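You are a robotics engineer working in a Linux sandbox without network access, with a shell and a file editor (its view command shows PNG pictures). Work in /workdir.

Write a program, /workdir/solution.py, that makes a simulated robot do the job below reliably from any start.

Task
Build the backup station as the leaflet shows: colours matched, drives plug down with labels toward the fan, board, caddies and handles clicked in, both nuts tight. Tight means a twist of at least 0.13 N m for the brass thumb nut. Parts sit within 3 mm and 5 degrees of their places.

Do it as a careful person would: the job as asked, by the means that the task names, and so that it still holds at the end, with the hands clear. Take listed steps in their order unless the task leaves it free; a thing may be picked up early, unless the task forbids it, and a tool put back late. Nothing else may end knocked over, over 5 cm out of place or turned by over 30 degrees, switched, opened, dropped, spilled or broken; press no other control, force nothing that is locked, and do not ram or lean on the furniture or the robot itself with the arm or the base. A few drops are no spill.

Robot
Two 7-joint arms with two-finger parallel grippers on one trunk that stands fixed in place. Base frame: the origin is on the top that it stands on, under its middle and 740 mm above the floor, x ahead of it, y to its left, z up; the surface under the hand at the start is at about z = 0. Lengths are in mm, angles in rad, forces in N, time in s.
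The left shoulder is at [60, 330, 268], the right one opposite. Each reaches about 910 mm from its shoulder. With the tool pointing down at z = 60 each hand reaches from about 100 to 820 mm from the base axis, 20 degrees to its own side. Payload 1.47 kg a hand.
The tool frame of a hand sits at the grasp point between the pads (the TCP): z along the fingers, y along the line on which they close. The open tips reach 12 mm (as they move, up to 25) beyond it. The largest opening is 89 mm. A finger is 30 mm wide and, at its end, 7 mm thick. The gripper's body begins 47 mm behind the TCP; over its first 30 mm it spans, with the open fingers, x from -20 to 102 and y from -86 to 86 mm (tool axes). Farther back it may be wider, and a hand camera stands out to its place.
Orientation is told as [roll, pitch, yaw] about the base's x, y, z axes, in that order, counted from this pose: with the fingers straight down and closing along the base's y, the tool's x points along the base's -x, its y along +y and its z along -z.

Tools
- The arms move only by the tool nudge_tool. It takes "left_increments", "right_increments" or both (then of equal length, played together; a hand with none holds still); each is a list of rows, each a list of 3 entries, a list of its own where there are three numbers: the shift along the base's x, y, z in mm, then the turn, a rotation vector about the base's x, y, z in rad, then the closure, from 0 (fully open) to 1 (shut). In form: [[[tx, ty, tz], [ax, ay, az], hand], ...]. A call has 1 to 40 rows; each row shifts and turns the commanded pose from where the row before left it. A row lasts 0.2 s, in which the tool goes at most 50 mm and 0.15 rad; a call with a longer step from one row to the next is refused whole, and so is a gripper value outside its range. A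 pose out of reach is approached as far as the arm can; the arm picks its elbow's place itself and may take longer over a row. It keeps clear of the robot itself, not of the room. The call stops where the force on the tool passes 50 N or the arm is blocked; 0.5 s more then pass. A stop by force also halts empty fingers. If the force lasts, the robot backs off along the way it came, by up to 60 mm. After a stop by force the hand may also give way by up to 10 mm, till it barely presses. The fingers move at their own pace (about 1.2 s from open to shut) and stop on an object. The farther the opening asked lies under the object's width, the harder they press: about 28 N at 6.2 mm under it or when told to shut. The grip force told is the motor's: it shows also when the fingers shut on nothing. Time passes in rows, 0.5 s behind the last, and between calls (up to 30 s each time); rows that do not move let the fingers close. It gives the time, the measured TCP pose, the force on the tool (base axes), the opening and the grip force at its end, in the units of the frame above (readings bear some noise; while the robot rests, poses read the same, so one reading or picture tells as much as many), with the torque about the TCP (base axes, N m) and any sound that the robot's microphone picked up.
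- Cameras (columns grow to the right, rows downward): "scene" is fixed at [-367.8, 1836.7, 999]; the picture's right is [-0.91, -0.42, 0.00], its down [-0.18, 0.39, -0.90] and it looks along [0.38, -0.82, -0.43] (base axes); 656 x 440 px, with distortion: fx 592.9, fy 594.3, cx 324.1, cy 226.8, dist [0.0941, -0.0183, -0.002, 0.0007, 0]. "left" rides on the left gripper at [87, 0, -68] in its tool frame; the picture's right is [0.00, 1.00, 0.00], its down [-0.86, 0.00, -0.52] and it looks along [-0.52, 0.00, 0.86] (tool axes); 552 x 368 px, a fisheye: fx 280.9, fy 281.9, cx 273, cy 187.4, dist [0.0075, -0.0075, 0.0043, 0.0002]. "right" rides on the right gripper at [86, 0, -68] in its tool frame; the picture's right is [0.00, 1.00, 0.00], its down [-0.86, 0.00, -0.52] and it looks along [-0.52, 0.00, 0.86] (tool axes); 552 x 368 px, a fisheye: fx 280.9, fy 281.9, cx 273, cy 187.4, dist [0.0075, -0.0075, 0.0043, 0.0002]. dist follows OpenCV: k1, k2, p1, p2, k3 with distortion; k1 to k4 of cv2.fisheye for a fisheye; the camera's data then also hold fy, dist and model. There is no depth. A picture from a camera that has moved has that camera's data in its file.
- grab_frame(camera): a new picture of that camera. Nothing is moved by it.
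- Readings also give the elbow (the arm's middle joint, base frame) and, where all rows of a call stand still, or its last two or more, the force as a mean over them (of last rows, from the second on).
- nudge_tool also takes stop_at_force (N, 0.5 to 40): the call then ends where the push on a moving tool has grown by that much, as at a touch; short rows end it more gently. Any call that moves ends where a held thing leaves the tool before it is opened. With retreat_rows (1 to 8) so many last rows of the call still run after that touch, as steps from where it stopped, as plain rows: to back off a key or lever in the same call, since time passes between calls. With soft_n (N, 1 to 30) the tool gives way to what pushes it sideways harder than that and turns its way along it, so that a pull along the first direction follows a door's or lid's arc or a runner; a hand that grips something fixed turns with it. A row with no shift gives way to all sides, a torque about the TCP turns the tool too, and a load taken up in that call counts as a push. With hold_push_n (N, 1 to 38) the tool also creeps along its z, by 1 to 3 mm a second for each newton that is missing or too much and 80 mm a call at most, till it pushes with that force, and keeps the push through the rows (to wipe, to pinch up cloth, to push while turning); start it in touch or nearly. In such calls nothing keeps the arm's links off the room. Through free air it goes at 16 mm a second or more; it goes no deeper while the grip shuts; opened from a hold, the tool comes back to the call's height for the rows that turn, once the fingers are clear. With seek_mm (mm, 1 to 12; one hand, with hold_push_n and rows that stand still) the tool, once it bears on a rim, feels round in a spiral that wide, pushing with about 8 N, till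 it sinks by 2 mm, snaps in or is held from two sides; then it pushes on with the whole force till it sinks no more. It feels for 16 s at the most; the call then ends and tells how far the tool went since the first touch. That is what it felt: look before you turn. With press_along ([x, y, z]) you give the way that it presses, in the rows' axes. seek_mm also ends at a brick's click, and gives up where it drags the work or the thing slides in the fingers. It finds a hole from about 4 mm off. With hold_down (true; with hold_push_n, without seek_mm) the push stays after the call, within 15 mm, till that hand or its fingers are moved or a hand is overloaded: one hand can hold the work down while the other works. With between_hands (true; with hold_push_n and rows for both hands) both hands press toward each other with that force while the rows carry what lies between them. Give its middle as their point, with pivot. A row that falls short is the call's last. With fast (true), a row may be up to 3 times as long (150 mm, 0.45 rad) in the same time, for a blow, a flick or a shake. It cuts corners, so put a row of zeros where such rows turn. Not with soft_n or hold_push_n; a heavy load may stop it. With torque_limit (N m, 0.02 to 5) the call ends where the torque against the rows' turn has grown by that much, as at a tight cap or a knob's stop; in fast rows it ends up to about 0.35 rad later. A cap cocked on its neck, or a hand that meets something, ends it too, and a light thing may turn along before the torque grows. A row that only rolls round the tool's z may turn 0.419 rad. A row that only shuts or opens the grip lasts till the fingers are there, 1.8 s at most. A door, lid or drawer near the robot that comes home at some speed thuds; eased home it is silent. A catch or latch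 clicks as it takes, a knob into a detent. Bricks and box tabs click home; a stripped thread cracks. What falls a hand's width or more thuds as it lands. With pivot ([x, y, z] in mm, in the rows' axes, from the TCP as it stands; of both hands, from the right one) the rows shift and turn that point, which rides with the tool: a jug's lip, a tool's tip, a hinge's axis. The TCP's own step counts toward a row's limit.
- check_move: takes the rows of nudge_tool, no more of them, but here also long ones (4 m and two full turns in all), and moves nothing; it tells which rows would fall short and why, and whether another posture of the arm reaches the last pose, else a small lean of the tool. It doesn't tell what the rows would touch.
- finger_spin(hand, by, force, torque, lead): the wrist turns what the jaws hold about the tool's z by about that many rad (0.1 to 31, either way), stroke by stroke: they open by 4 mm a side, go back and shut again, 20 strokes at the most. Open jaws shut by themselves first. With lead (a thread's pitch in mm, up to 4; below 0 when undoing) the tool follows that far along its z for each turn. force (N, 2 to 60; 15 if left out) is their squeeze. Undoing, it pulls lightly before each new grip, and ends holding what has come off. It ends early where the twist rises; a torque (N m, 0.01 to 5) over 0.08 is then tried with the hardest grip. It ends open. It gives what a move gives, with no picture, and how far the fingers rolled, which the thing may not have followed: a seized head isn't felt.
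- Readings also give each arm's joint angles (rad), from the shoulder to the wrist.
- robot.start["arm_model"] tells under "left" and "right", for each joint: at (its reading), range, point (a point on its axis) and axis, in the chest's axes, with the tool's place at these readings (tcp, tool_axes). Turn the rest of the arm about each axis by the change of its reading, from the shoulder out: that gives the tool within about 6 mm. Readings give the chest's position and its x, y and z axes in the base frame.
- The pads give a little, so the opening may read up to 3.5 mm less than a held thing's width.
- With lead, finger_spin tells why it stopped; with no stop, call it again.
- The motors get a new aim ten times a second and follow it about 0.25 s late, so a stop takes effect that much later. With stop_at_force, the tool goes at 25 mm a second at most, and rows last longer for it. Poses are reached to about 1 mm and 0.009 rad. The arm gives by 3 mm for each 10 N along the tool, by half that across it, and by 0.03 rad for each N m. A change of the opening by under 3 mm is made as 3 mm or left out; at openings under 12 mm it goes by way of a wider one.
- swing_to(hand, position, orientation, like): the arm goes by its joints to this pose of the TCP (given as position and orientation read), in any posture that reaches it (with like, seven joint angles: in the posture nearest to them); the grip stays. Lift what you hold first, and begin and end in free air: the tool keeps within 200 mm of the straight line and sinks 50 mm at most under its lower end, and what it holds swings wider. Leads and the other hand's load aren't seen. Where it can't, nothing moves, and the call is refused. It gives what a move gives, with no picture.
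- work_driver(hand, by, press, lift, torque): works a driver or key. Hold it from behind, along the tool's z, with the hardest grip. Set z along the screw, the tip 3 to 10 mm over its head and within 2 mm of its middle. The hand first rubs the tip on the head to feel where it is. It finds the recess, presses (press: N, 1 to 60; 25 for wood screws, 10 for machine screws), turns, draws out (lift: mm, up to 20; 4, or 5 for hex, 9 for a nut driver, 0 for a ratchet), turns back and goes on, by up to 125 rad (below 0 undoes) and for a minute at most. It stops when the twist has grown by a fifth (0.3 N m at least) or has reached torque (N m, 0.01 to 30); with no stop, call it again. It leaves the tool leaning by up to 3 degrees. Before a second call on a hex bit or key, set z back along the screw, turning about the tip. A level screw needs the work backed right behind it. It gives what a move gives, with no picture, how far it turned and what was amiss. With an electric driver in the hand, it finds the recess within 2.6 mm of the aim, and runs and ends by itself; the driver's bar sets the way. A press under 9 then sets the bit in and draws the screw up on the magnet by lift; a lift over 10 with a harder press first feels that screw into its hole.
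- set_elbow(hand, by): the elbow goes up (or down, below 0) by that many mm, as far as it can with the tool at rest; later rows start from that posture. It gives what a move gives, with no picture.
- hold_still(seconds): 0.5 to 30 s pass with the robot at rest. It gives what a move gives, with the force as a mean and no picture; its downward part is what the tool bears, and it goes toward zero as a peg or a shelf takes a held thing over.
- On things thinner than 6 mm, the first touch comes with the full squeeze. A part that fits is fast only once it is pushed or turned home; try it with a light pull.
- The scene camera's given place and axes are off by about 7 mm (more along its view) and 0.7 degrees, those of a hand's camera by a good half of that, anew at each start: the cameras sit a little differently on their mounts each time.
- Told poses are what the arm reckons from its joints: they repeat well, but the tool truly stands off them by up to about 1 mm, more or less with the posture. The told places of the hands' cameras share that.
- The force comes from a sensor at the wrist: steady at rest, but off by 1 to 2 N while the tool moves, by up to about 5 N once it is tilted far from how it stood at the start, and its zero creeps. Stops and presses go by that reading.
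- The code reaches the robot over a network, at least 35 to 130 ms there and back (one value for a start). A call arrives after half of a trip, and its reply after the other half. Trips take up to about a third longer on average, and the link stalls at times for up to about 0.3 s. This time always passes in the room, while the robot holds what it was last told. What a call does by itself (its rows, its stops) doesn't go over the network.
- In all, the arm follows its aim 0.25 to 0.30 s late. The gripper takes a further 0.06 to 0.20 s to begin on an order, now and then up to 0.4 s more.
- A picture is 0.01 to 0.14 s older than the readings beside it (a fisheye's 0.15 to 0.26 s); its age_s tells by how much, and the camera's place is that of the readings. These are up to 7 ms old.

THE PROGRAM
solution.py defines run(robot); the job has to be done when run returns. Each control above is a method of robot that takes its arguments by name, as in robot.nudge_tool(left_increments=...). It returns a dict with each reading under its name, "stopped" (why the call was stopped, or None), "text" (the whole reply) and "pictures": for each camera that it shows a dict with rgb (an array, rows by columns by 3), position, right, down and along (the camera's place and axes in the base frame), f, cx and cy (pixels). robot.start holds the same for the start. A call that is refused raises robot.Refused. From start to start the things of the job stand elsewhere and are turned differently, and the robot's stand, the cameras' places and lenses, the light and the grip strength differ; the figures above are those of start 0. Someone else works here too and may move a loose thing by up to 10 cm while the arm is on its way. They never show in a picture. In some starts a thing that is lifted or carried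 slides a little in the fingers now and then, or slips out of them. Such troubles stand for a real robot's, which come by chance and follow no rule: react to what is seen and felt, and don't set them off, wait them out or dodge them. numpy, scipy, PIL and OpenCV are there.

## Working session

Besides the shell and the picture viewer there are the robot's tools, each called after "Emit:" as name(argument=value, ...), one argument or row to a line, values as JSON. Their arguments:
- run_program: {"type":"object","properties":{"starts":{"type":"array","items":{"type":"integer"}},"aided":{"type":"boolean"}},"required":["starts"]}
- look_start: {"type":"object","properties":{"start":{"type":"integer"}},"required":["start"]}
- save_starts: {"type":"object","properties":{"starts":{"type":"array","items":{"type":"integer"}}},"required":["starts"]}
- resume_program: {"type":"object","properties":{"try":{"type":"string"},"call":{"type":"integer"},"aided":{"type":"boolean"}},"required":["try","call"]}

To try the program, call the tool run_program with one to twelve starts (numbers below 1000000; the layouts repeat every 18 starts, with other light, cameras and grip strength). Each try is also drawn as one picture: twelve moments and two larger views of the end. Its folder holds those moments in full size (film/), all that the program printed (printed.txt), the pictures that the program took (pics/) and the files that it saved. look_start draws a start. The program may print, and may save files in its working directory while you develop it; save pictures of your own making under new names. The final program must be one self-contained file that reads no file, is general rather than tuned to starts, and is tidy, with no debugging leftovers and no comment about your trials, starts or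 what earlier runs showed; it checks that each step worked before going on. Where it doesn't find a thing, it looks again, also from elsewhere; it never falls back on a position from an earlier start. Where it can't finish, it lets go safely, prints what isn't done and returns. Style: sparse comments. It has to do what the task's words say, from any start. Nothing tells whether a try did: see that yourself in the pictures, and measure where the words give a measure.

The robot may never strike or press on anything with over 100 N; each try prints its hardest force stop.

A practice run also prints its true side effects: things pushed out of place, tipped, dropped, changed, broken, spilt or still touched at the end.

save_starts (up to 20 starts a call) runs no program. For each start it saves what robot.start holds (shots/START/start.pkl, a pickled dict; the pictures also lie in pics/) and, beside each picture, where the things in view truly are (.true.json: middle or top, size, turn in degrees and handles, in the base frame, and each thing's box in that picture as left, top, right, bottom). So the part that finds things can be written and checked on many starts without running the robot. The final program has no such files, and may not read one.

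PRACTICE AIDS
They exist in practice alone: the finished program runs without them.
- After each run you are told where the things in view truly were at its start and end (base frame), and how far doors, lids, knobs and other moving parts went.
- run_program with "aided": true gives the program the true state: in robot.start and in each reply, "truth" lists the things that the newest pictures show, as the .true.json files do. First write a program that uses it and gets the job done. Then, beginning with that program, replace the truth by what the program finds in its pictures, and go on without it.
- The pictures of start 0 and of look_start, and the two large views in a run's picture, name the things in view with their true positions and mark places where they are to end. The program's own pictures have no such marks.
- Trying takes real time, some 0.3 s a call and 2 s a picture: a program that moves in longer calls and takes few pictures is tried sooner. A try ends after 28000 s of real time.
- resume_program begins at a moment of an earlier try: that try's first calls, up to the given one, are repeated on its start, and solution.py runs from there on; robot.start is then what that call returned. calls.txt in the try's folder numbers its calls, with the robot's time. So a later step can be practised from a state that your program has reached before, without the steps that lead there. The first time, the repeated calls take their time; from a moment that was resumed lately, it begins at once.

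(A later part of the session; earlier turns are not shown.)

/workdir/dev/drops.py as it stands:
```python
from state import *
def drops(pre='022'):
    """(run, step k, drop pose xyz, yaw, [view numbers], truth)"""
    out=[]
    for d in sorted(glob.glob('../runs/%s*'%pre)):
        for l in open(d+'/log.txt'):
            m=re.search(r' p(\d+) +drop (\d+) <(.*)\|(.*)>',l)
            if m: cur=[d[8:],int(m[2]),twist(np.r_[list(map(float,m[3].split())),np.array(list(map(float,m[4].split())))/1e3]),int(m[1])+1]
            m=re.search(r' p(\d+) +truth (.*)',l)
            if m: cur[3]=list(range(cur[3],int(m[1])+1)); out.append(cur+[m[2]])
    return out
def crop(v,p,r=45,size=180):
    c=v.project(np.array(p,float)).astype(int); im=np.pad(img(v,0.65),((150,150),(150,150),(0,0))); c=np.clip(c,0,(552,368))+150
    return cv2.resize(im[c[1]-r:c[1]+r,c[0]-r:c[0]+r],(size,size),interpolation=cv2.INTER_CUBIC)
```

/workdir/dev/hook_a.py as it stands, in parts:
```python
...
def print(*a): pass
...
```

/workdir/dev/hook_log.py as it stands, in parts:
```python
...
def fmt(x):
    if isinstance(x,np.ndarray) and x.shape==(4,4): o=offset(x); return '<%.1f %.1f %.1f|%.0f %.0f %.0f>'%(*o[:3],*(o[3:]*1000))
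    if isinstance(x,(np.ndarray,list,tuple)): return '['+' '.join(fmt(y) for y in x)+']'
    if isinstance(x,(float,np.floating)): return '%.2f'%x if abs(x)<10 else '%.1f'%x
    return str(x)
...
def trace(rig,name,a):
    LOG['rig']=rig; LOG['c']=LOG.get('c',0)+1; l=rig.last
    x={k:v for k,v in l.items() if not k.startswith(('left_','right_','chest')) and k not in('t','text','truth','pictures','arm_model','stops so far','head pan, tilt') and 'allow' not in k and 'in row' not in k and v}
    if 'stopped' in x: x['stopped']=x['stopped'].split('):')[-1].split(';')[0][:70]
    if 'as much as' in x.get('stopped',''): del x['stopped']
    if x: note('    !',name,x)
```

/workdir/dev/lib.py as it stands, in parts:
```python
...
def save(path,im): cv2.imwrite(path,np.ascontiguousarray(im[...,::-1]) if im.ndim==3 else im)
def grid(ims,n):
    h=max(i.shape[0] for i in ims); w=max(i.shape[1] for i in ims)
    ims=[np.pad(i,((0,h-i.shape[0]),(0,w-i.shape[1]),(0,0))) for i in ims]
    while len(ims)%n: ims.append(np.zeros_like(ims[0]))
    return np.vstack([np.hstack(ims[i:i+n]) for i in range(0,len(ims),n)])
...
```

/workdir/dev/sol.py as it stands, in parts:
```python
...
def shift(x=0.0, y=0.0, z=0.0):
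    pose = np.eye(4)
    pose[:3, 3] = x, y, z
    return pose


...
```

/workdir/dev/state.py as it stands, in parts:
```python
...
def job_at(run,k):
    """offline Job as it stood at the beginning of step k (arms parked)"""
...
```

```bash
cd /workdir/dev; cp -r src /tmp/src_025
cat > sm <<'EOF'
#!/bin/bash
# sm RUNPREFIX: troubles per start
for d in ../runs/$1*; do echo -n "$(basename $d | cut -c10-): "; ./lg $d | awk '/ == /{s=$4" "$5" "$6" "$7} /TROUBLE/{t=$0; sub(/.*TROUBLE /,"",t); sub(/.*\): /,"",t); print s": "substr(t,1,45)} /ALL DONE|FAILED/{print $3" "$4}' | uniq -c | sed -E 's/^ *1 //; s/^ *//; s/ +/ /g' | tr '\n' ';'; echo " stuck $(./lg $d | grep -c ' stuck ')"; done
EOF
chmod +x sm; ./sm 025; ./lg ../runs/025_start118 | sed -n '/racks/,/== board/p' | cut -c1-150; for d in ../runs/025*; do ./lg $d | grep ' spin ' | awk '{printf "%s/%s/%s ", $4, $8, substr($9 $15,1,9)}'; echo; done | head -5
```

```text
108: green handle : the arm was blocked (forearm on something out;green handle : it was not found within reach;nut at the fan: it did not come tight;ALL DONE; stuck 1
110: ALL DONE; stuck 0
111: ALL DONE; stuck 0
112: ALL DONE; stuck 0
113: red caddy : the force on the tool changed by as much as w;nut at the board: the held thing left the tool; the commanded p;ALL DONE; stuck 1
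115: ALL DONE; stuck 0
117: ALL DONE; stuck 0
118: 6 nut at the fan: it was not found within reach;FAILED ceback; stuck 1
120: ALL DONE; stuck 1
122: ALL DONE; stuck 3
124: ALL DONE; stuck 2
125: ALL DONE; stuck 3
c49 p15 racks [[411.0 -365.0] [408.0 -401.0] [494.0 187.0] [511.0 345.0] [499.0 231.0] [514.0 367.0] [420.0 -278.0] [428.0 -188.0] [416.0 -323.0] [424
c49 p15 candidates [[0.81 [332.2 -233.6]] [0.72 [518.6 -42.5]] [0.54 [240.2 370.7]] [0.51 [237.5 300.5]] [0.34 [229.9 333.8]]]
c49 p15 choice 1.03 [right True 0.0]
c49 p15 choice 1.0 [right True 0.0]
c49 p15 choice inf None
c49 p15 choice inf None
c49 p15 choice 14.2 [right False 0.0]
c49 p15 == nut at the fan end set_aside
c49 p15 candidates [[0.81 [332.2 -233.6]] [0.72 [518.6 -42.5]] [0.54 [240.2 370.7]] [0.51 [237.5 300.5]] [0.34 [229.9 333.8]]]
c49 p15 choice 14.2 [right False 0.0]
c53 p16 close right - 0.96 0.85 <517.8 -42.1 -0.0|-0 -0 -0>
c53 p16 choice 17.2 [right False 0.0]
c57 p17 close right - 0.93 0.89 <517.4 -42.3 0.0|-0 -0 -0>
c60 p18 close right - 0.21 0.0 <517.3 -44.4 0.0|-0 0 -0>
c64 p19 candidates [[0.84 [516.9 -41.7]] [0.81 [331.9 -233.0]] [0.24 [531.8 150.9]]]
c64 p19 choice 14.3 [right False 0.0]
c68 p20 close right - 0.93 0.87 <517.7 -42.3 -0.0|-0 -0 -0>
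c71 p21 close right - 0.23 0.0 <516.0 -41.2 0.0|-0 0 -0>
c71 p21 choice 0.91 [left True 0.0]
c78 p22 close left - 0.9 0.92 <332.3 -233.7 -0.0|0 -0 0>
c81 p23 close left - 0.17 0.0 <331.5 -235.2 -0.0|-0 0 0>
c85 p24 candidates [[0.74 [332.2 -234.2]] [0.43 [512.5 -55.1]] [0.33 [464.5 -338.6]]]
c85 p24 choice 0.88 [left True 0.0]
c90 p25 close left - 0.95 0.92 <332.5 -234.1 -0.0|0 0 0>
c93 p26 close left - 0.9 0.8 <332.1 -234.2 -0.0|-0 0 -0>
c99 p26 trim 0 <-0.3 0.9 -0.7|-0 -0 3>
c100 p26 taken 169.8 16.3 <0.4 0.0 0.8|0 0 0>
c109 p28 choice 0.96 [left True 0.0]
c109 p28 relocate <200.0 20.0 0.0|-0 -0 -2356> 0.0 0.0 1.0
c115 p28 == board 
3.48/26.8/ 1.14/25.9/ 1.14/25.9/theto 1.74/25.9/ 2.8/17.6/thethe 4.04/25.9/theto 
2.14/25.9/ 0.94/25.9/ 1.04/25.9/theto 5.23/28.1/ 5.43/28.1/theto 
5.25/26.1/ 2.65/26.1/ 1.85/26.1/theto 3.75/26.1/ 2.25/26.1/ 1.95/26.1/theto 
4.51/27.6/ 1.38/26.8/ 1.64/25.9/theto 2.54/25.9/ 1.34/25.9/ 1.64/25.9/theto 
1.88/26.9/ 1.35/26.0/ 1.35/26.0/theto 2.35/26.0/ 1.35/26.0/ 1.35/26.0/theto 
```

```bash
cd /workdir/dev; ./st 025_start108 'green handle' 230 | head -24 | cut -d' ' -f2-; ./st 025_start108 'nut at the fan' 260 | grep -E 'spin' | cut -d' ' -f2-;  ./st 025_start113 '== red caddy' 330 | grep -B3 -A2 TROUB | cut -d' ' -f2-;  cat > t2.py <<'EOF'
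from drops import *
R=Run('025_start118'); ims=[cv2.resize(img(R[k],0.65),(368,245),interpolation=cv2.INTER_AREA) for k in (17,18,23)]
save('/tmp/a.png',grid(ims,3))
EOF
./py t2.py
```

```text
p88 == green handle 
p88 candidates [[0.36 [362.8 136.2]]]
p88 choice 0.71 [left True 0.0]
p89 close left - 0.42 1.0 <364.7 132.8 7.5|-1426 1053 1426>
p89 choice 0.82 [left True 0.0]
p90 close left - 0.48 0.53 <360.5 150.2 7.5|1413 -1063 1413>
p90 choice 0.81 [left True 0.0]
p91 close left - 0.3 0.54 <359.7 149.9 7.5|989 1335 -989>
p92 candidates [[0.41 [363.4 136.7]]]
p92 choice 0.96 [left True 0.0]
p93 close left - 0.49 0.91 <366.1 131.7 7.5|-1421 1057 1420>
p93 choice 0.21 [left True 0.0]
p94 close left - 0.51 0.67 <363.8 138.8 19.3|-2514 1883 0>
p94 choice 0.2 [left True 0.0]
p95 close left - 0.5 0.62 <363.8 138.9 19.3|-2516 1882 0>
p96 close left - 0.35 0.84 <365.7 131.9 7.3|-1419 1058 1419>
p108 ! swing_to {'stopped': ' the arm was blocked (forearm on something outside)', 'hardest press of base, trunk or arm so far': '58 N', 'stopped (right hand)': 'the arm was blocked (forearm on something outside); the command
p108 TROUBLE stopped (right hand): the arm was blocked (forearm on something outside); the commanded pose is now the measured one
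p108 ! hold_still {'hardest press of base, trunk or arm so far': '58 N'}
p108 ! hold_still {'hardest press of base, trunk or arm so far': '58 N'}
p109 ! hold_still {'hardest press of base, trunk or arm so far': '58 N'}
p110 candidates [[0.36 [362.8 136.2]]]
p110 choice 1.07 [left True 0.0]
p110 ! nudge_tool {'hardest press of base, trunk or arm so far': '58 N'}
p214 ! finger_spin {'hardest press of base, trunk or arm so far': '58 N', 'fingers rolled': 19.548, 'strokes': 7}
p214 spin 1.74 [-0.03 0.27 0.44] 25.9 
p214 ! finger_spin {'stopped': 'the arm has no room for the strokes', 'hardest press of base, trunk or arm so far': '58 N', 'fingers rolled': 7.33, 'strokes': 8}
p214 spin 2.8 [-0.4 0.2 0.6] 17.6 the arm has no room for the strokes
p216 ! finger_spin {'stopped': 'the twist at the wrist rose to the torque asked for', 'hardest press of base, trunk or arm so far': '58 N', 'fingers rolled': 6.19, 'strokes': 4}
p216 spin 4.04 [-0.45 0.19 0.16] 25.9 the twist at the wrist rose to the torque asked for
p51 bore 8.14 4.24 6 0 [-0.2 1.3 0.1]
p51 fed <-0.8 0.5 78.1|-2 3 2>
p51 down <-1.2 0.1 9.3|-3 5 2> [-0.4 2.2 0.4]
p51 TROUBLE stopped in row 4 (right hand): the force on the tool changed by as much as was asked; the commanded pose now lies on the row's line, as far along as the tool got
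p53 touch 1.94
p53 push 13 [-0.3 -0.2 13.2] 1.74
```

View /tmp/a.png

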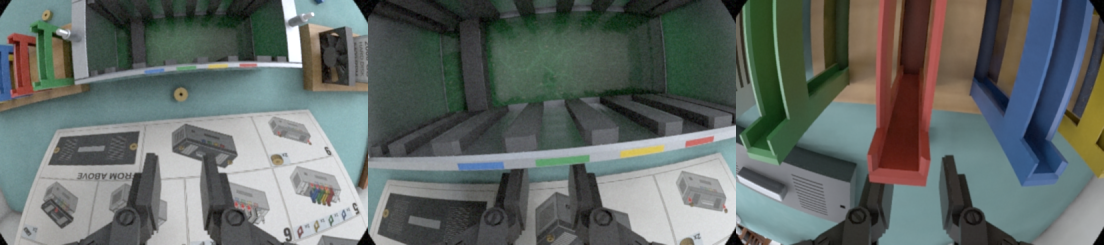

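```bash
cd /workdir/dev; sed -i "s/and 'in row' not in k/and 'in row' not in k and 'hardest' not in k/" hook_log.py; ./lg ../runs/025_start108 | grep -m1 'was blocked' | cut -c1-20; grep -E '^ *(62[0-9]|63[0-9]) ' ../runs/025_start108/calls.txt | grep swing | tail -3 | cut -c1-250; head -c 300 ../runs/025_start108/calls.txt; ./st 025_start108 'green handle' 100 | grep -E 'close|taken' | tail -4; cat > t2.py <<'EOF'
from drops import *
R=Run('025_start108'); ims=[crop(R[k],(363,141,8),r,220) for k,r in ((89,60),(90,60),(94,60),(96,110))]
ims.append(cv2.resize(img(R[108],0.65),(330,220),interpolation=cv2.INTER_AREA))
save('/tmp/a.png',np.hstack(ims))
j=job_at('025_start108',12)
for k,(p,h) in j.rig.obstacles.items():
    if 'wall' in k or 'leaf' in k: print(k,fmt(p@shift(x=-h[0])),fmt(h))
print([(R.raw[k][0][0],fmt(R.raw[k][2][:3,3])) for k in range(104,110)])
EOF
./py t2.py
```

```text
c684 p108 ! swing_to
630 915.0 s swing_to
634 918.5 s swing_to
638 922.0 s swing_to
1 4.2 s swing_to
2 5.3 s hold_still
3 5.3 s grab_frame
4 6.7 s swing_to
5 7.8 s hold_still
6 7.8 s grab_frame
7 10.0 s swing_to
8 11.1 s hold_still
9 11.1 s grab_frame
10 12.7 s swing_to
11 13.8 s hold_still
12 13.8 s grab_frame
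13 17.0 s swing_to
14 18.1 s hold_still
15 18.1 s grab_frame
16 19.6 s c898 p170 close right - 0.6 0.94 <366.3 130.1 7.4|-1416 1061 1416>
c901 p171 close right - 0.49 0.85 <366.2 130.1 7.3|-1415 1062 1414>
c905 p171 taken 1256.0 78.8 <0.2 0.0 0.2|0 -2 -0>
c916 p173 taken 1271.8 15.1 <-0.4 0.0 -0.6|0 3 0>
side wall <-53.4 -483.1 950.0|-0 -0 -1681> [300.0 2000.0 1050.0]
front wall <766.3 -88.5 950.0|0 0 -115> [300.0 2000.0 1050.0]
leaflet <620.1 -43.4 100.7|33 523 -122> [87.0 221.0 214.0]
[('l', '[400.3 449.4 330.3]'), ('l', '[230.7 450.1 330.0]'), ('r', '[619.6 -174.2 330.2]'), ('r', '[400.0 -174.4 330.2]'), ('r', '[230.0 -134.2 330.2]'), ('l', '[230.7 449.9 330.0]')]
```

View /tmp/a.png

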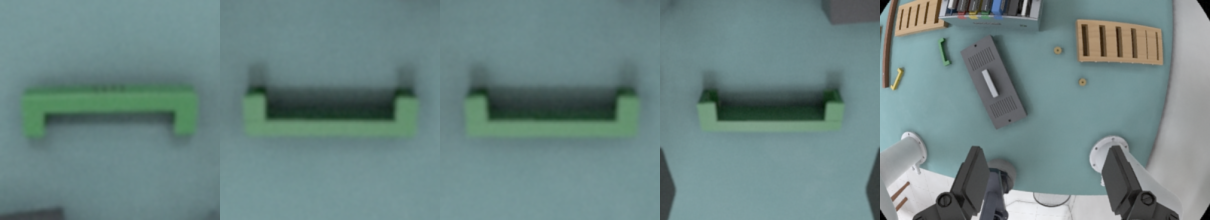

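```bash
cd /workdir; wc -l dev/src/*.py
```

```text
  101 dev/src/a_geo.py
  137 dev/src/b_arm.py
  248 dev/src/c_view.py
   70 dev/src/d_parts.py
  284 dev/src/e_find.py
  286 dev/src/f_rig.py
  199 dev/src/g_bench.py
  577 dev/src/h_job.py
 1902 total
```

```bash
cd /workdir/dev; cat src/a_geo.py src/b_arm.py
```

```text
"""Builds the backup station: board, filter, fan, caddies, drives, handles, lid and nuts."""
import copy
import itertools

import cv2
import numpy as np
from scipy.spatial.transform import Rotation

HANDS = ("left", "right")
PI = np.pi


# ---------------------------------------------------------------- geometry

def shift(x=0.0, y=0.0, z=0.0):
    pose = np.eye(4)
    pose[:3, 3] = x, y, z
    return pose


def turn(x=0.0, y=0.0, z=0.0):
    pose = np.eye(4)
    pose[:3, :3] = cv2.Rodrigues(np.array([x, y, z], float))[0]
    return pose


def twist(step):
    return shift(*step[:3]) @ turn(*step[3:6])


def twists(steps):
    poses = np.tile(np.eye(4), (len(steps), 1, 1))
    poses[:, :3, 3], poses[:, :3, :3] = steps[:, :3], Rotation.from_rotvec(steps[:, 3:]).as_matrix()
    return poses


def inv(pose):
    return np.linalg.inv(pose)


def rotvec(pose):
    return Rotation.from_matrix(pose[..., :3, :3]).as_rotvec()


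def offset(pose):
    return np.r_[pose[:3, 3], rotvec(pose)]


def heading(pose):
    return np.arctan2(pose[1, 0], pose[0, 0])


def upright(pose):
    return pose[2, 2] > 0.7


def apply(pose, points):
    return np.asarray(points, float) @ np.swapaxes(pose[..., :3, :3], -1, -2) + pose[..., None, :3, 3]


def blend(a, b, t):
    pose = turn(*(t * rotvec(b @ inv(a)))) @ a
    pose[:3, 3] = (1 - t) * a[:3, 3] + t * b[:3, 3]
    return pose


def norm(v):
    return np.linalg.norm(v, axis=-1)


def unit(v):
    return v / np.maximum(norm(v), 1e-9)[..., None]


def apart(a, b):
    return norm(a[:3, 3] - b[:3, 3]), norm(rotvec(b @ inv(a)))


def waypoints(path):
    stops = [path[0]]
    for a, b in zip(path, path[1:]):
        count = int(max(np.divide(apart(a, b), (35, 0.2)))) + 1
        stops += [blend(a, b, (k + 1) / count) for k in range(count)]
    return stops


def lattice(*axes):
    return np.array(list(itertools.product(*axes)), float)


def cells(low, high, size):
    """The middles of the cells that a box falls into."""
    return lattice(*[np.linspace(a, b, 2 * int((b - a) / size) + 3)[1::2] for a, b in zip(low, high)])


def span(half, step):
    count = int(half / step)
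    return np.arange(-count, count + 1) * step


TOOL_DOWN = turn(y=PI)
# ---------------------------------------------------------------- arms

UPPER_ARM = np.array([52.5, 0, 293.0])
FOREARM = np.array([77.5, 0, -342.5])
WRIST = np.array([76.0, 0, -247.0])
FLANGE = np.diag([1.0, -1, -1])
STIFFNESS = np.array([1250, 1250, 830, 830, 830, 670, 670]) * 1000.0
# joints passed, centre in that joint's frame, radius
LINK_BALLS = np.array([
    (0, 0, 0, -225, 68), (0, 0, 0, -160, 52), (0, 0, 0, -80, 52), (0, 0, 0, 0, 55),
    (2, 0, 75, 0, 60), (2, 0, 75, 90, 58), (2, 0, 0, 110, 55), (3, 0, 0, 190, 52), (3, 15, 0, 245, 52),
    (4, 0, 0, 0, 54), (4, 0, -80, 0, 54), (4, 33, -82, -58, 46), (4, 70, -70, -110, 50), (4, 78, 0, -120, 48),
    (5, 0, 0, 160, 44), (5, 0, 0, 100, 44), (5, 0, 50, 60, 42), (5, 0, 58, 0, 46),
    (6, 0, -5, 0, 46), (6, 40, 0, 0, 44), (6, 76, 0, -5, 50), (6, 76, 0, -65, 44)], float)


def other_hand(hand):
    return HANDS[hand == "left"]


def tip_reach(opening):
    """How far the finger tips stand out beyond the TCP."""
    return np.sqrt(55.0 ** 2 - (opening / 2 - 9) ** 2) - 30


def hand_balls(opening):
    half, tip = opening / 2, tip_reach(opening)
    side = [(x, half + 3.5, tip - 4, 4) for x in (-11.5, -4, 4, 11.5)]
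    side += [(x, half + 6.5, tip - back, 7) for x in (-8, 8) for back in (15, 28)]
    side += [(x, half + 9, tip - 44, 9) for x in (-8, 8)]
    side += [(0, half + 25, tip - 60, 9), (0, 46 + 0.37 * opening, -40 - 0.32 * opening, 9),
             (0, 33, -64, 23), (0, 25, -95, 30), (0, 10, -135, 38)]
    middle = [(0, 0, -64, 23), (0, 0, -172, 48), (-38, 0, -97, 23), (-38, 0, -110, 23),
              (93, 0, -80, 22), (60, 0, -105, 11)]
    return np.vstack([side, np.multiply(side, (1, -1, 1, 1)), middle])


def spin(axis, angles):
    i, j = (axis + 1) % 3, (axis + 2) % 3
    out = np.zeros(np.shape(angles) + (3, 3))
    out[..., axis, axis] = 1
    out[..., i, i] = out[..., j, j] = np.cos(angles)
    out[..., j, i] = np.sin(angles)
    out[..., i, j] = -out[..., j, i]
    return out


class Arm:
    """Kinematics for batches of postures; the left arm is the mirror image of the right one."""

    def __init__(self, start, hand):
        model = start["arm_model"][hand]
        self.shoulder = np.add(model["point"][0], start["chest position"])
        self.limits = np.array(model["range"])
        self.mirror = np.array([1, np.sign(model["axis"][0][2]), 1])

    def chain(self, q):
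        axes, origins = [np.tile(np.eye(3), (len(q), 1, 1))], [np.zeros((len(q), 3))]
        angles = (q - (0, 0, 0, PI, 0, 0, 0)) * (1, 1, 1, 1, -1, 1, -1)
        for joint in range(7):
            link = {3: UPPER_ARM, 4: FOREARM, 6: WRIST}.get(joint, np.zeros(3))
            origins.append(origins[-1] + axes[-1] @ link)
            axes.append(axes[-1] @ spin(2 - joint % 2, angles[:, joint]))
        return np.stack(axes, 1), np.stack(origins, 1)

    def local(self, pose):
        return ((pose[:3, 3] - self.shoulder) * self.mirror,
                (pose[:3, :3] * np.outer(self.mirror, self.mirror)) @ FLANGE)

    def balls(self, q, tool_balls):
        axes, origins = self.chain(q)
        links = np.r_[LINK_BALLS[:, 0], np.full(len(tool_balls), 7)].astype(int)
        local = np.vstack([LINK_BALLS[:, 1:4], tool_balls[:, :3] * self.mirror @ FLANGE])
        centres = origins[:, links] + np.einsum("nkij,kj->nki", axes[:, links], local)
        return centres * self.mirror + self.shoulder, np.r_[LINK_BALLS[:, 4], tool_balls[:, 3]]

    def tool(self, q):
        axes, origins = self.chain(q[None])
        pose = shift(*(origins[0, 7] * self.mirror + self.shoulder))
        pose[:3, :3] = (axes[0, 7] @ FLANGE) * np.outer(self.mirror, self.mirror)
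        return pose

    def slack(self, q):
        return np.minimum(q - self.limits[:, 0], self.limits[:, 1] - q).min(-1)

    def solve(self, pose, lean, roll):
        """Joint angles for an elbow lean and a last joint angle, and how badly these two agree."""
        place, flange = self.local(pose)
        last = flange @ spin(2, roll)
        wrist = place - last @ WRIST
        cosine = (norm(wrist) ** 2 - norm(UPPER_ARM) ** 2 - norm(FOREARM) ** 2) / (2 * norm(UPPER_ARM) * norm(FOREARM))
        straight = np.arctan2(UPPER_ARM[0], UPPER_ARM[2]) - np.arctan2(FOREARM[0], FOREARM[2])
        bend = straight + np.arccos(np.clip(cosine, -1, 1))
        line = UPPER_ARM + spin(1, bend) @ FOREARM
        upper = (spin(2, np.arctan2(wrist[..., 1], wrist[..., 0]))
                 @ spin(1, np.arctan2(norm(wrist[..., :2]), wrist[..., 2]))
                 @ spin(2, lean) @ spin(1, -np.arctan2(line[..., 0], line[..., 2])))
        rest = np.swapaxes(upper @ spin(1, bend), -1, -2) @ last
        q = np.stack([np.arctan2(upper[..., 1, 2], upper[..., 0, 2]), np.arccos(np.clip(upper[..., 2, 2], -1, 1)),
                      np.arctan2(upper[..., 2, 1], -upper[..., 2, 0]), bend + PI,
                      np.arctan2(rest[..., 0, 1], rest[..., 1, 1]), np.arctan2(-rest[..., 2, 0], rest[..., 2, 2]),
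                      roll], -1)
        return q, np.where(abs(cosine) < 0.985, rest[..., 2, 1], np.nan)

    def postures(self, pose):
        """All postures for a tool pose, with the elbow's lean of each."""
        lean, roll = np.meshgrid(span(1.2, 0.1), np.linspace(*self.limits[6], 62), indexing="ij")
        miss = self.solve(pose, lean, roll)[1]
        i, j = np.nonzero(miss[:, :-1] * miss[:, 1:] < 0)
        roots = roll[i, j] + (roll[0, 1] - roll[0, 0]) * miss[i, j] / (miss[i, j] - miss[i, j + 1])
        q = self.solve(pose, lean[i, j], roots)[0]
        twin = q * (1, -1, 1, 1, 1, 1, 1)
        twin[:, [0, 2]] = twin[:, [0, 2]] % (2 * PI) - PI
        return np.vstack([q, twin]), np.tile(lean[i, j], 2)

    def hinges(self, q):
        """Each joint's axis and the tool's travel per turn about it, and the tool's axes and place."""
        axes, origins = self.chain(q)
        hinge = np.stack([axes[:, k + 1, :, 2 - k % 2] * (-1 if k in (4, 6) else 1) for k in range(7)], 1)
        return hinge, np.cross(hinge, origins[:, 7:] - origins[:, 1:]), axes[:, 7], origins[:, 7]

    def give(self, q):
        """How far the tool yields to each newton on it."""
        _, travel, axes, _ = self.hinges(q[None])
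        travel, along = travel[0] * self.mirror, axes[0, :, 2] * self.mirror
        return travel.T / STIFFNESS @ travel + 0.15 * (np.eye(3) + np.outer(along, along))

    def follow(self, q, pose):
        """The postures that a short straight move to the pose leads to."""
        place, flange = self.local(pose)
        for _ in range(3):
            hinge, travel, axes, origin = self.hinges(q)
            slope = np.concatenate([travel / 300, hinge], 2)
            error = np.c_[(place - origin) / 300, rotvec(flange @ np.swapaxes(axes, 1, 2))]
            gram = np.swapaxes(slope, 1, 2) @ slope + 1e-3 * np.eye(6)
            q = q + (slope @ np.linalg.solve(gram, error[..., None]))[..., 0]
        return q
```

```bash
cd /workdir/dev; cat src/c_view.py src/d_parts.py
```

```text
# ---------------------------------------------------------------- pictures

TABLE_RGB = np.array([0.31, 0.44, 0.45], np.float32)
# hue, saturation and value ranges once a picture is balanced on the table's colour
TINTS = {
    "table": ((166, 200), (0.2, 0.62), (0.14, 0.75)),
    "red": ((342, 371), (0.42, 1), (0.1, 9)),
    "yellow": ((43, 72), (0.42, 1), (0.14, 9)),
    "green": ((95, 152), (0.3, 1), (0.1, 9)),
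    "blue": ((205, 240), (0.36, 1), (0.1, 9)),
    "wood": ((16, 42), (0.25, 0.85), (0.2, 9)),
    "brass": ((35, 70), (0.3, 1), (0.12, 9)),
    "white": ((0, 360), (0, 0.2), (0.5, 9)),
    "dark": ((0, 360), (0, 0.25), (0, 0.36)),
    "dim": ((0, 360), (0, 1), (0, 0.2)),
}


def reading_pose(reply, hand):
    roll, pitch, yaw = reply[hand + "_orientation"]
    return shift(*reply[hand + "_position"]) @ turn(z=yaw) @ turn(y=pitch) @ turn(x=roll) @ TOOL_DOWN


def picture_pose(picture):
    pose = shift(*picture["position"])
    u, _, v = np.linalg.svd(np.array([picture["right"], picture["down"], picture["along"]], float).T)
    pose[:3, :3] = u @ v
    return pose


def lookup(image, pixels, how=cv2.INTER_LINEAR):
    flat = pixels.reshape(-1, 2).astype(np.float32)
    padded = np.pad(flat, ((0, 1024 - len(flat) % 1024), (0, 0))).reshape(-1, 1024, 2)
    values = cv2.remap(image, padded, None, how).reshape((-1,) + image.shape[2:])
    return values[:len(flat)].reshape(pixels.shape[:-1] + image.shape[2:])


class View:
    """A hand camera's picture, its pose, and the pixels that the fingers leave free."""

    def __init__(self, picture, hand, tool, mount, opening):
        self.hand, self.tool, self.pose, self.opening = hand, tool, tool @ mount, opening
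        self.focal = np.array([picture["f"], picture["fy"]])
        self.centre = np.array([picture["cx"], picture["cy"]])
        self.dist = picture["dist"]
        rgb = cv2.GaussianBlur(np.asarray(picture["rgb"], np.float32) / 255, (0, 0), 0.6)
        self.free = self.free_pixels(rgb.shape[:2])
        hue, sat, val = cv2.split(cv2.cvtColor(rgb, cv2.COLOR_RGB2HSV))
        table = (abs(hue - 170) < 28) & (sat > 0.16) & (sat < 0.5) & (val > 0.15) & (self.free > 0)
        if table.sum() > 300:
            table &= val >= np.percentile(val[table], 40)
            rgb *= TABLE_RGB / np.median(rgb[table], 0)
        self.rgb, self.hsv = rgb, cv2.cvtColor(rgb, cv2.COLOR_RGB2HSV)
        self.masks = {}

    @property
    def eye(self):
        return self.pose[:3, 3]

    def free_pixels(self, size):
        free = np.zeros(size, np.float32)
        cv2.circle(free[2:-2, 2:-2], (int(self.centre[0]), int(self.centre[1])), int(1.03 * self.focal[0]), 1, -1)
        half, tip = self.opening / 2, tip_reach(self.opening)
        for side in (-1, 1):
            knuckle = [(3, -40), (15, -40), (36, -57), (36, -75), (-half / 2, -75)]
            for width, outline in ((17, lattice((-1, 8), (1, -40))), (10, lattice((0, 14), (-8, -45))), (17, knuckle)):
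                corners = [(x, side * (half + y), tip + z) for x in (-width, width) for y, z in outline]
                cv2.fillConvexPoly(free, cv2.convexHull(self.project(apply(self.tool, corners)).astype(np.int32)), 0)
        free[int(self.project(apply(self.tool, [(20, 0, -42)]))[0, 1]):] = 0
        return free

    def project(self, points):
        local = (points - self.eye) @ self.pose[:3, :3]
        radius = np.hypot(local[..., 0], local[..., 1]) + 1e-9
        angle = np.arctan2(radius, local[..., 2])
        bent = angle * np.polyval([*self.dist[3::-1], 1], np.minimum(angle, 1.3) ** 2)
        return local[..., :2] * (bent / radius)[..., None] * self.focal + self.centre

    def mask(self, tint):
        if tint not in self.masks:
            (h0, h1), (s0, s1), (v0, v1) = TINTS[tint]
            hue, sat, val = cv2.split(self.hsv)
            hit = ((hue - h0) % 360 <= h1 - h0) & (sat >= s0) & (sat <= s1) & (val >= v0) & (val <= v1)
            self.masks[tint] = hit * self.free
        return self.masks[tint]


def tint_share(views, tint, points):
    """For each point, how many views show the tint there and how many see the place at all."""
    hits = seen = 0
    for view in views:
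        pixels = view.project(points)
        hits = hits + lookup(view.mask(tint), pixels)
        seen = seen + lookup(view.free, pixels)
    return hits, seen


class Plan:
    """A level grid of points."""

    def __init__(self, centre, half, step):
        self.step = step
        self.xy = np.stack(np.meshgrid(span(half[0], step), span(half[1], step), indexing="ij"), -1) + centre[:2]

    def at(self, z):
        return np.dstack([self.xy, np.full(self.xy.shape[:2], float(z))])

    def morph(self, mask, kind, size):
        kernel = cv2.getStructuringElement(cv2.MORPH_ELLIPSE, (int(size / self.step) | 1,) * 2)
        return cv2.morphologyEx(mask.astype(np.uint8), kind, kernel) > 0

# ---------------------------------------------------------------- edge models

def ring(u0, u1, v0, v1, z):
    corners = [(u0, v0, z), (u1, v0, z), (u1, v1, z), (u0, v1, z)]
    return list(zip(corners, corners[1:] + corners[:1]))


def box_lines(u0, u1, v0, v1, z0, z1):
    posts = [((u, v, z0), (u, v, z1)) for u in (u0, u1) for v in (v0, v1)]
    return ring(u0, u1, v0, v1, z0) + ring(u0, u1, v0, v1, z1) + posts


class Shape:
    """A rigid thing as boxes and as points along its edges."""

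    def __init__(self, boxes, lines=None, marks=(), step=2.5):
        self.boxes = np.sort(np.array(boxes, float).reshape(-1, 3, 2))
        points, tangents = self.sample([line for box in boxes for line in box_lines(*box)] if lines is None else lines, step)
        if lines is None:
            probes = points[:, None] + 0.1 * lattice(*[(-1, 1)] * 3)
            filled = ((probes[..., None, :] > self.boxes[..., 0]) & (probes[..., None, :] < self.boxes[..., 1])).all(-1)
            convex = filled.any(-1).sum(-1) <= 2
            points, tangents = points[convex], tangents[convex]
        if marks:
            points, tangents = map(np.vstack, zip((points, tangents), self.sample(marks, step / 3)))
        self.points, self.tangents = points, tangents

    @staticmethod
    def sample(lines, step):
        points, tangents = [], []
        for a, b in np.array(lines, float):
            count = int(max(1, norm(b - a) / step, min(8, 2 * norm(b - a))))
            points.append(a + np.outer((np.arange(count) + 0.5) / count, b - a))
            tangents.append(np.tile(unit(b - a), (count, 1)))
        return np.vstack(points), np.vstack(tangents)

    def moved(self, pose):
        """The same shape after a shift and quarter turns."""
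        other = copy.copy(self)
        other.points, other.tangents = apply(pose, self.points), self.tangents @ pose[:3, :3].T
        other.boxes = np.sort(np.swapaxes(apply(pose, np.swapaxes(self.boxes, 1, 2)), 1, 2))
        return other

    def hides(self, pose, eye, points, grow=-0.25):
        eye = apply(inv(pose), [eye])[0]
        rays = (apply(inv(pose), points) - eye)[:, None] + 1e-7
        near, far = (self.boxes[..., 0] - grow - eye) / rays, (self.boxes[..., 1] + grow - eye) / rays
        enter, leave = np.minimum(near, far).max(2), np.maximum(near, far).min(2)
        return ((enter < leave) & (enter < 1) & (leave > 0)).any(1)

    def visible(self, view, pose, blockers=()):
        """The edge points that the view should show, their pixels, and the edges' normals there."""
        points = apply(pose, self.points)
        pixels = view.project(points)
        along = view.project(apply(pose, self.points + 0.5 * self.tangents)) - pixels
        shown = (lookup(view.free, pixels) > 0.99) & (norm(along) > 0.12) & ~self.hides(pose, view.eye, points)
        for shape, place in blockers:
            shown &= ~shape.hides(place, view.eye, points, 1.0)
        return self.points[shown], pixels[shown], unit(along[shown])[:, ::-1] * (1, -1)


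def find_edges(view, pixels, normals, reach):
    """The likeliest edge along each normal: how far off it lies and how clear it is (0 to 1)."""
    steps = span(reach + 1, 0.25)
    line = pixels[:, None] + normals[:, None] * steps[:, None]
    across = normals[:, None, ::-1] * (1, -1)
    light = abs(sum(lookup(view.rgb, line + k * across, cv2.INTER_CUBIC) for k in (-1, 0, 1)) / 3) ** 2
    slope, steps = norm(light[:, 4:] - light[:, :-4]), steps[2:-2]
    shade = np.sqrt(light)
    clarity = np.minimum(norm(shade[:, 4:] - shade[:, :-4]) / (0.035 + 0.13 * norm(shade[:, 2:-2])), 1)
    peak = (slope[:, 1:-1] >= slope[:, :-2]) & (slope[:, 1:-1] > slope[:, 2:])
    merit = peak * (clarity * np.exp(-(steps / reach) ** 2))[:, 1:-1]
    row, best = np.arange(len(pixels)), merit.argmax(1) + 1
    a, b, c = slope[row, best - 1], slope[row, best], slope[row, best + 1]
    found = steps[best] + np.clip(0.125 * (a - c) / np.minimum(a - 2 * b + c, -1e-9), -0.2, 0.2)
    return found, np.clip(1.25 * clarity[row, best] - 0.25, 0, 1) * peak.any(1)


def adjust(scene, spread, reaches):
    """Tunes numbers till the shapes lie on the edges in their views.

    scene(numbers) lists (view, shape, pose, blockers); spread is the doubt in each number.
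    Returns the numbers and the share of the edges that the pictures bear out."""
    spread = np.asarray(spread, float)
    amount, share, eye = np.zeros(len(spread)), 0.0, np.eye(len(spread))
    for reach in reaches:
        probes = [scene(spread * (amount + 0.01 * row)) for row in eye]
        slopes, errors, weights = [], [], []
        for k, (view, shape, pose, blockers) in enumerate(scene(spread * amount)):
            points, pixels, normals = shape.visible(view, pose, blockers)
            if len(points):
                moved = view.project(apply(np.array([probe[k][2] for probe in probes]), points))
                slopes.append(((moved - pixels) * normals).sum(-1).T / 0.01)
                found, clarity = find_edges(view, pixels, normals, reach)
                errors.append(found)
                weights.append(clarity)
        if sum(map(len, errors)) < 12:
            return 0 * spread, 0.0
        slopes, errors, weights = map(np.concatenate, (slopes, errors, weights))
        step = 0 * amount
        for _ in range(6):
            trust = weights / (1 + ((errors - slopes @ step) / (0.25 * reach)) ** 2)
            step = np.linalg.solve(slopes.T * trust @ slopes + 0.7 * eye, slopes.T @ (trust * errors) - 0.7 * amount)
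        amount += step
        share = np.mean(np.minimum(2 * weights, 1) * (abs(errors - slopes @ step) < 0.8))
    return spread * amount, share


def fit(views, shape, pose, spread, reaches=(4, 3, 2, 1.5, 1.5), blockers=()):
    step, share = adjust(lambda step: [(view, shape, pose @ twist(step), blockers) for view in views], spread, reaches)
    return pose @ twist(step), share


def contrast(view, pixels, others):
    one, other = lookup(view.rgb, pixels), lookup(view.rgb, others)
    return norm(one - other) / (0.08 + 0.15 * norm(one + other))


def search(views, shape, pose, steps, width, blockers=(), keep=1):
    """Of the given steps away from a pose, the poses whose edges lie on the most contrast."""
    trials, merit = pose @ twists(steps), np.zeros(len(steps))
    for view in views:
        points, _, normals = shape.visible(view, pose, blockers)
        thin = len(points) // 150 + 1
        pixels, normals = view.project(apply(trials, points[::thin])), width * normals[::thin]
        merit += (np.tanh(contrast(view, pixels + normals, pixels - normals)) * lookup(view.free, pixels)).sum(1) * thin
    best = []
    for _ in range(keep):
        best.append(merit.argmax())
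        merit[norm((steps - steps[best[-1]]) * (1, 1, 1, 30, 30, 30)) < 4] = -1
    return trials[best]


def locate(views, shape, pose, steps, spread, width=2.0, blockers=(), keep=3):
    fits = [fit(views, shape, trial, spread, blockers=blockers)
            for trial in search(views, shape, pose, steps, width, blockers, keep)]
    return max(fits, key=lambda found: found[1])
# ---------------------------------------------------------------- the kit

def finger_shape(opening):
    lines = np.array([((15.5, 7, -15), (15.5, 7, -1)), ((15.5, 2.4, 0), (15.5, 6.6, 0)), ((15.5, 2.7, 0), (15.5, 6.9, 0)),
                      ((-10, -0.3, -1), (10, -0.3, -1)), ((-15, -0.3, -33), (-15, -0.3, -5)),
                      ((8, 13.3, -31), (8, 13.3, -12)), ((8, 21, -45.5), (8, 27, -52.5))])
    lines += (0, opening / 2, tip_reach(opening) - 1.5)
    return Shape([], np.vstack([lines, lines * (1, -1, 1)]), step=1.3)


END, SIDE, RIM, STUD = 111.0, 44.65, 100.0, 103.5
BAYS = {"blue": 32.0, "green": 4.0, "yellow": -24.0, "red": -52.0}


def housing_shape():
    walls = [(-END, END, s * 41, s * SIDE, 0, RIM) for s in (-1, 1)] + [(s * 95.5, s * END, -SIDE, SIDE, 0, RIM) for s in (-1, 1)]
    studs = [(s * (STUD - 5), s * (STUD + 5), -5, 5, RIM, RIM + 35) for s in (-1, 1)]
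    lines = ring(-END, END, -SIDE, SIDE, RIM) + [((u, -40, RIM), (u, 40, RIM)) for u in (-95.5, 95.5)]
    lines += [((u, v, 10), (u, v, RIM)) for u in (-END, END) for v in (-SIDE, SIDE)]
    marks = []
    for bay, edge, s in itertools.product(BAYS.values(), (-9, 9), (-1, 1)):
        u = bay + edge
        marks += [((u, s * 42.3, RIM), (u, s * 44.3, RIM)), ((u, s * SIDE, RIM - 1), (u, s * SIDE, RIM - 9))]
    return Shape(walls + studs, lines, marks)


HOUSING = housing_shape()


def mirrored(boxes, us=(1,), vs=(-1, 1)):
    return [(s * u0, s * u1, t * v0, t * v1, z0, z1) for u0, u1, v0, v1, z0, z1 in boxes for s in us for t in vs]


def circle(radius, z):
    points = [(radius * np.cos(a), radius * np.sin(a), z) for a in np.linspace(0, 2 * PI, 33)]
    return list(zip(points, points[1:]))


class Kind:
    """A sort of part: x runs through its thickness, y along its width and z up from its foot.

    patch is the size and height of the area that shows its tint from above; rests are the ways that it may lie."""

    def __init__(self, shape, tint, patch, rests=(np.eye(4),)):
        self.shape, self.tint, self.patch, self.rests = shape, tint, np.array(patch, float), rests
        self.low, self.high = shape.boxes[..., 0].min(0), shape.boxes[..., 1].max(0)
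        self.middle = (self.low + self.high) / 2


RACK_TOP = 26.0
RACKED = (shift(z=6),)
RACK = Shape([(-26, 26, -53, 53, 0, RACK_TOP)], step=50)
HANDLE_RESTS = [shift(z=height) @ turn(y=k * PI / 2) @ shift(z=-9.5) for k, height in enumerate((9.5, 7.5, 9.8, 7.5))]
NUT_RESTS = [np.eye(4)] + [turn(z=k * PI / 8) @ shift(z=8.4) @ turn(y=PI / 2) @ shift(z=-5) for k in range(8)]
BOARD = Kind(Shape([(-0.8, 0.8, -39.3, 39.3, 0, 89.5), (-5, 5, -24, 24, 86, 99.5)]), "white", (10, 50, 104), RACKED)
FILTER = Kind(Shape([(-3, 3, -39.2, 39.2, 0, 98)]), "white", (6, 79, 103), RACKED)
FAN = Kind(Shape([(-7.5, 7.5, -39.2, 39.2, 0, 79)]), "dark", (15, 79, 84), RACKED)
DRIVE_LINES = ring(-4.75, 3.9, -35, 35, 100) + ring(-4.75, 4.75, -35, 35, 0) + box_lines(-4.75, 4.3, -35, 35, 0, 100)[8:]
DRIVE = Kind(Shape([(-4.75, 4.1, -35, 35, 0, 100)], DRIVE_LINES), "dark", (10, 70, 105), RACKED)
CADDY_SHAPE = Shape(mirrored([(-7.5, 7.5, 36, 39.35, 0, 91.5), (-7.5, 7.5, -1, 39.35, 0, 4)])
                    + mirrored([(5.6, 7.5, 30, 39.35, 0, 91.5), (5.6, 7.5, -1, 39.35, 65, 79.5)], (-1, 1)))
HANDLE_SHAPE = Shape([(-7.5, 7.5, -39.35, 39.35, 12, 19)] + mirrored([(-7.5, 7.5, 29.8, 39.35, 0, 19)]), step=1.5)
CADDIES = {colour: Kind(CADDY_SHAPE, colour, (15, 79, 84), RACKED) for colour in BAYS}
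HANDLES = {colour: Kind(HANDLE_SHAPE, colour, (15, 79, 12), HANDLE_RESTS) for colour in BAYS}
LID = Kind(Shape([(-SIDE, SIDE, -111.3, 111.3, 0, 25.7), (-6.5, 6.5, -34.5, 34.5, 25.7, 41.5)], step=4), "dark", (90, 224, 22))
CLOSED = Shape([(-111.3, 111.3, -SIDE, SIDE, 0, RIM + 25.7), (-34.5, 34.5, -6.5, 6.5, RIM + 25.7, RIM + 41.5)], step=4)
NUT = Kind(Shape([(-6.2, 6.2, -6.2, 6.2, 0, 10), (-8.3, 8.3, -3, 3, 0, 10), (-3, 3, -8.3, 8.3, 0, 10)],
                 circle(8.9, 10) + circle(8.9, 0) + circle(2.6, 10)[::2]), "brass", (16, 16, 8), NUT_RESTS)
NUT_ON_SIDE = Shape(NUT.shape.boxes, circle(8.6, 10) + circle(8.6, 0), [((0, v, 0), (0, v, 10)) for v in (-8.6, 8.6)])
CASE = Kind(HOUSING, "dim", (80, 190, 95), (turn(z=PI / 2), turn(z=-PI / 2)))
```

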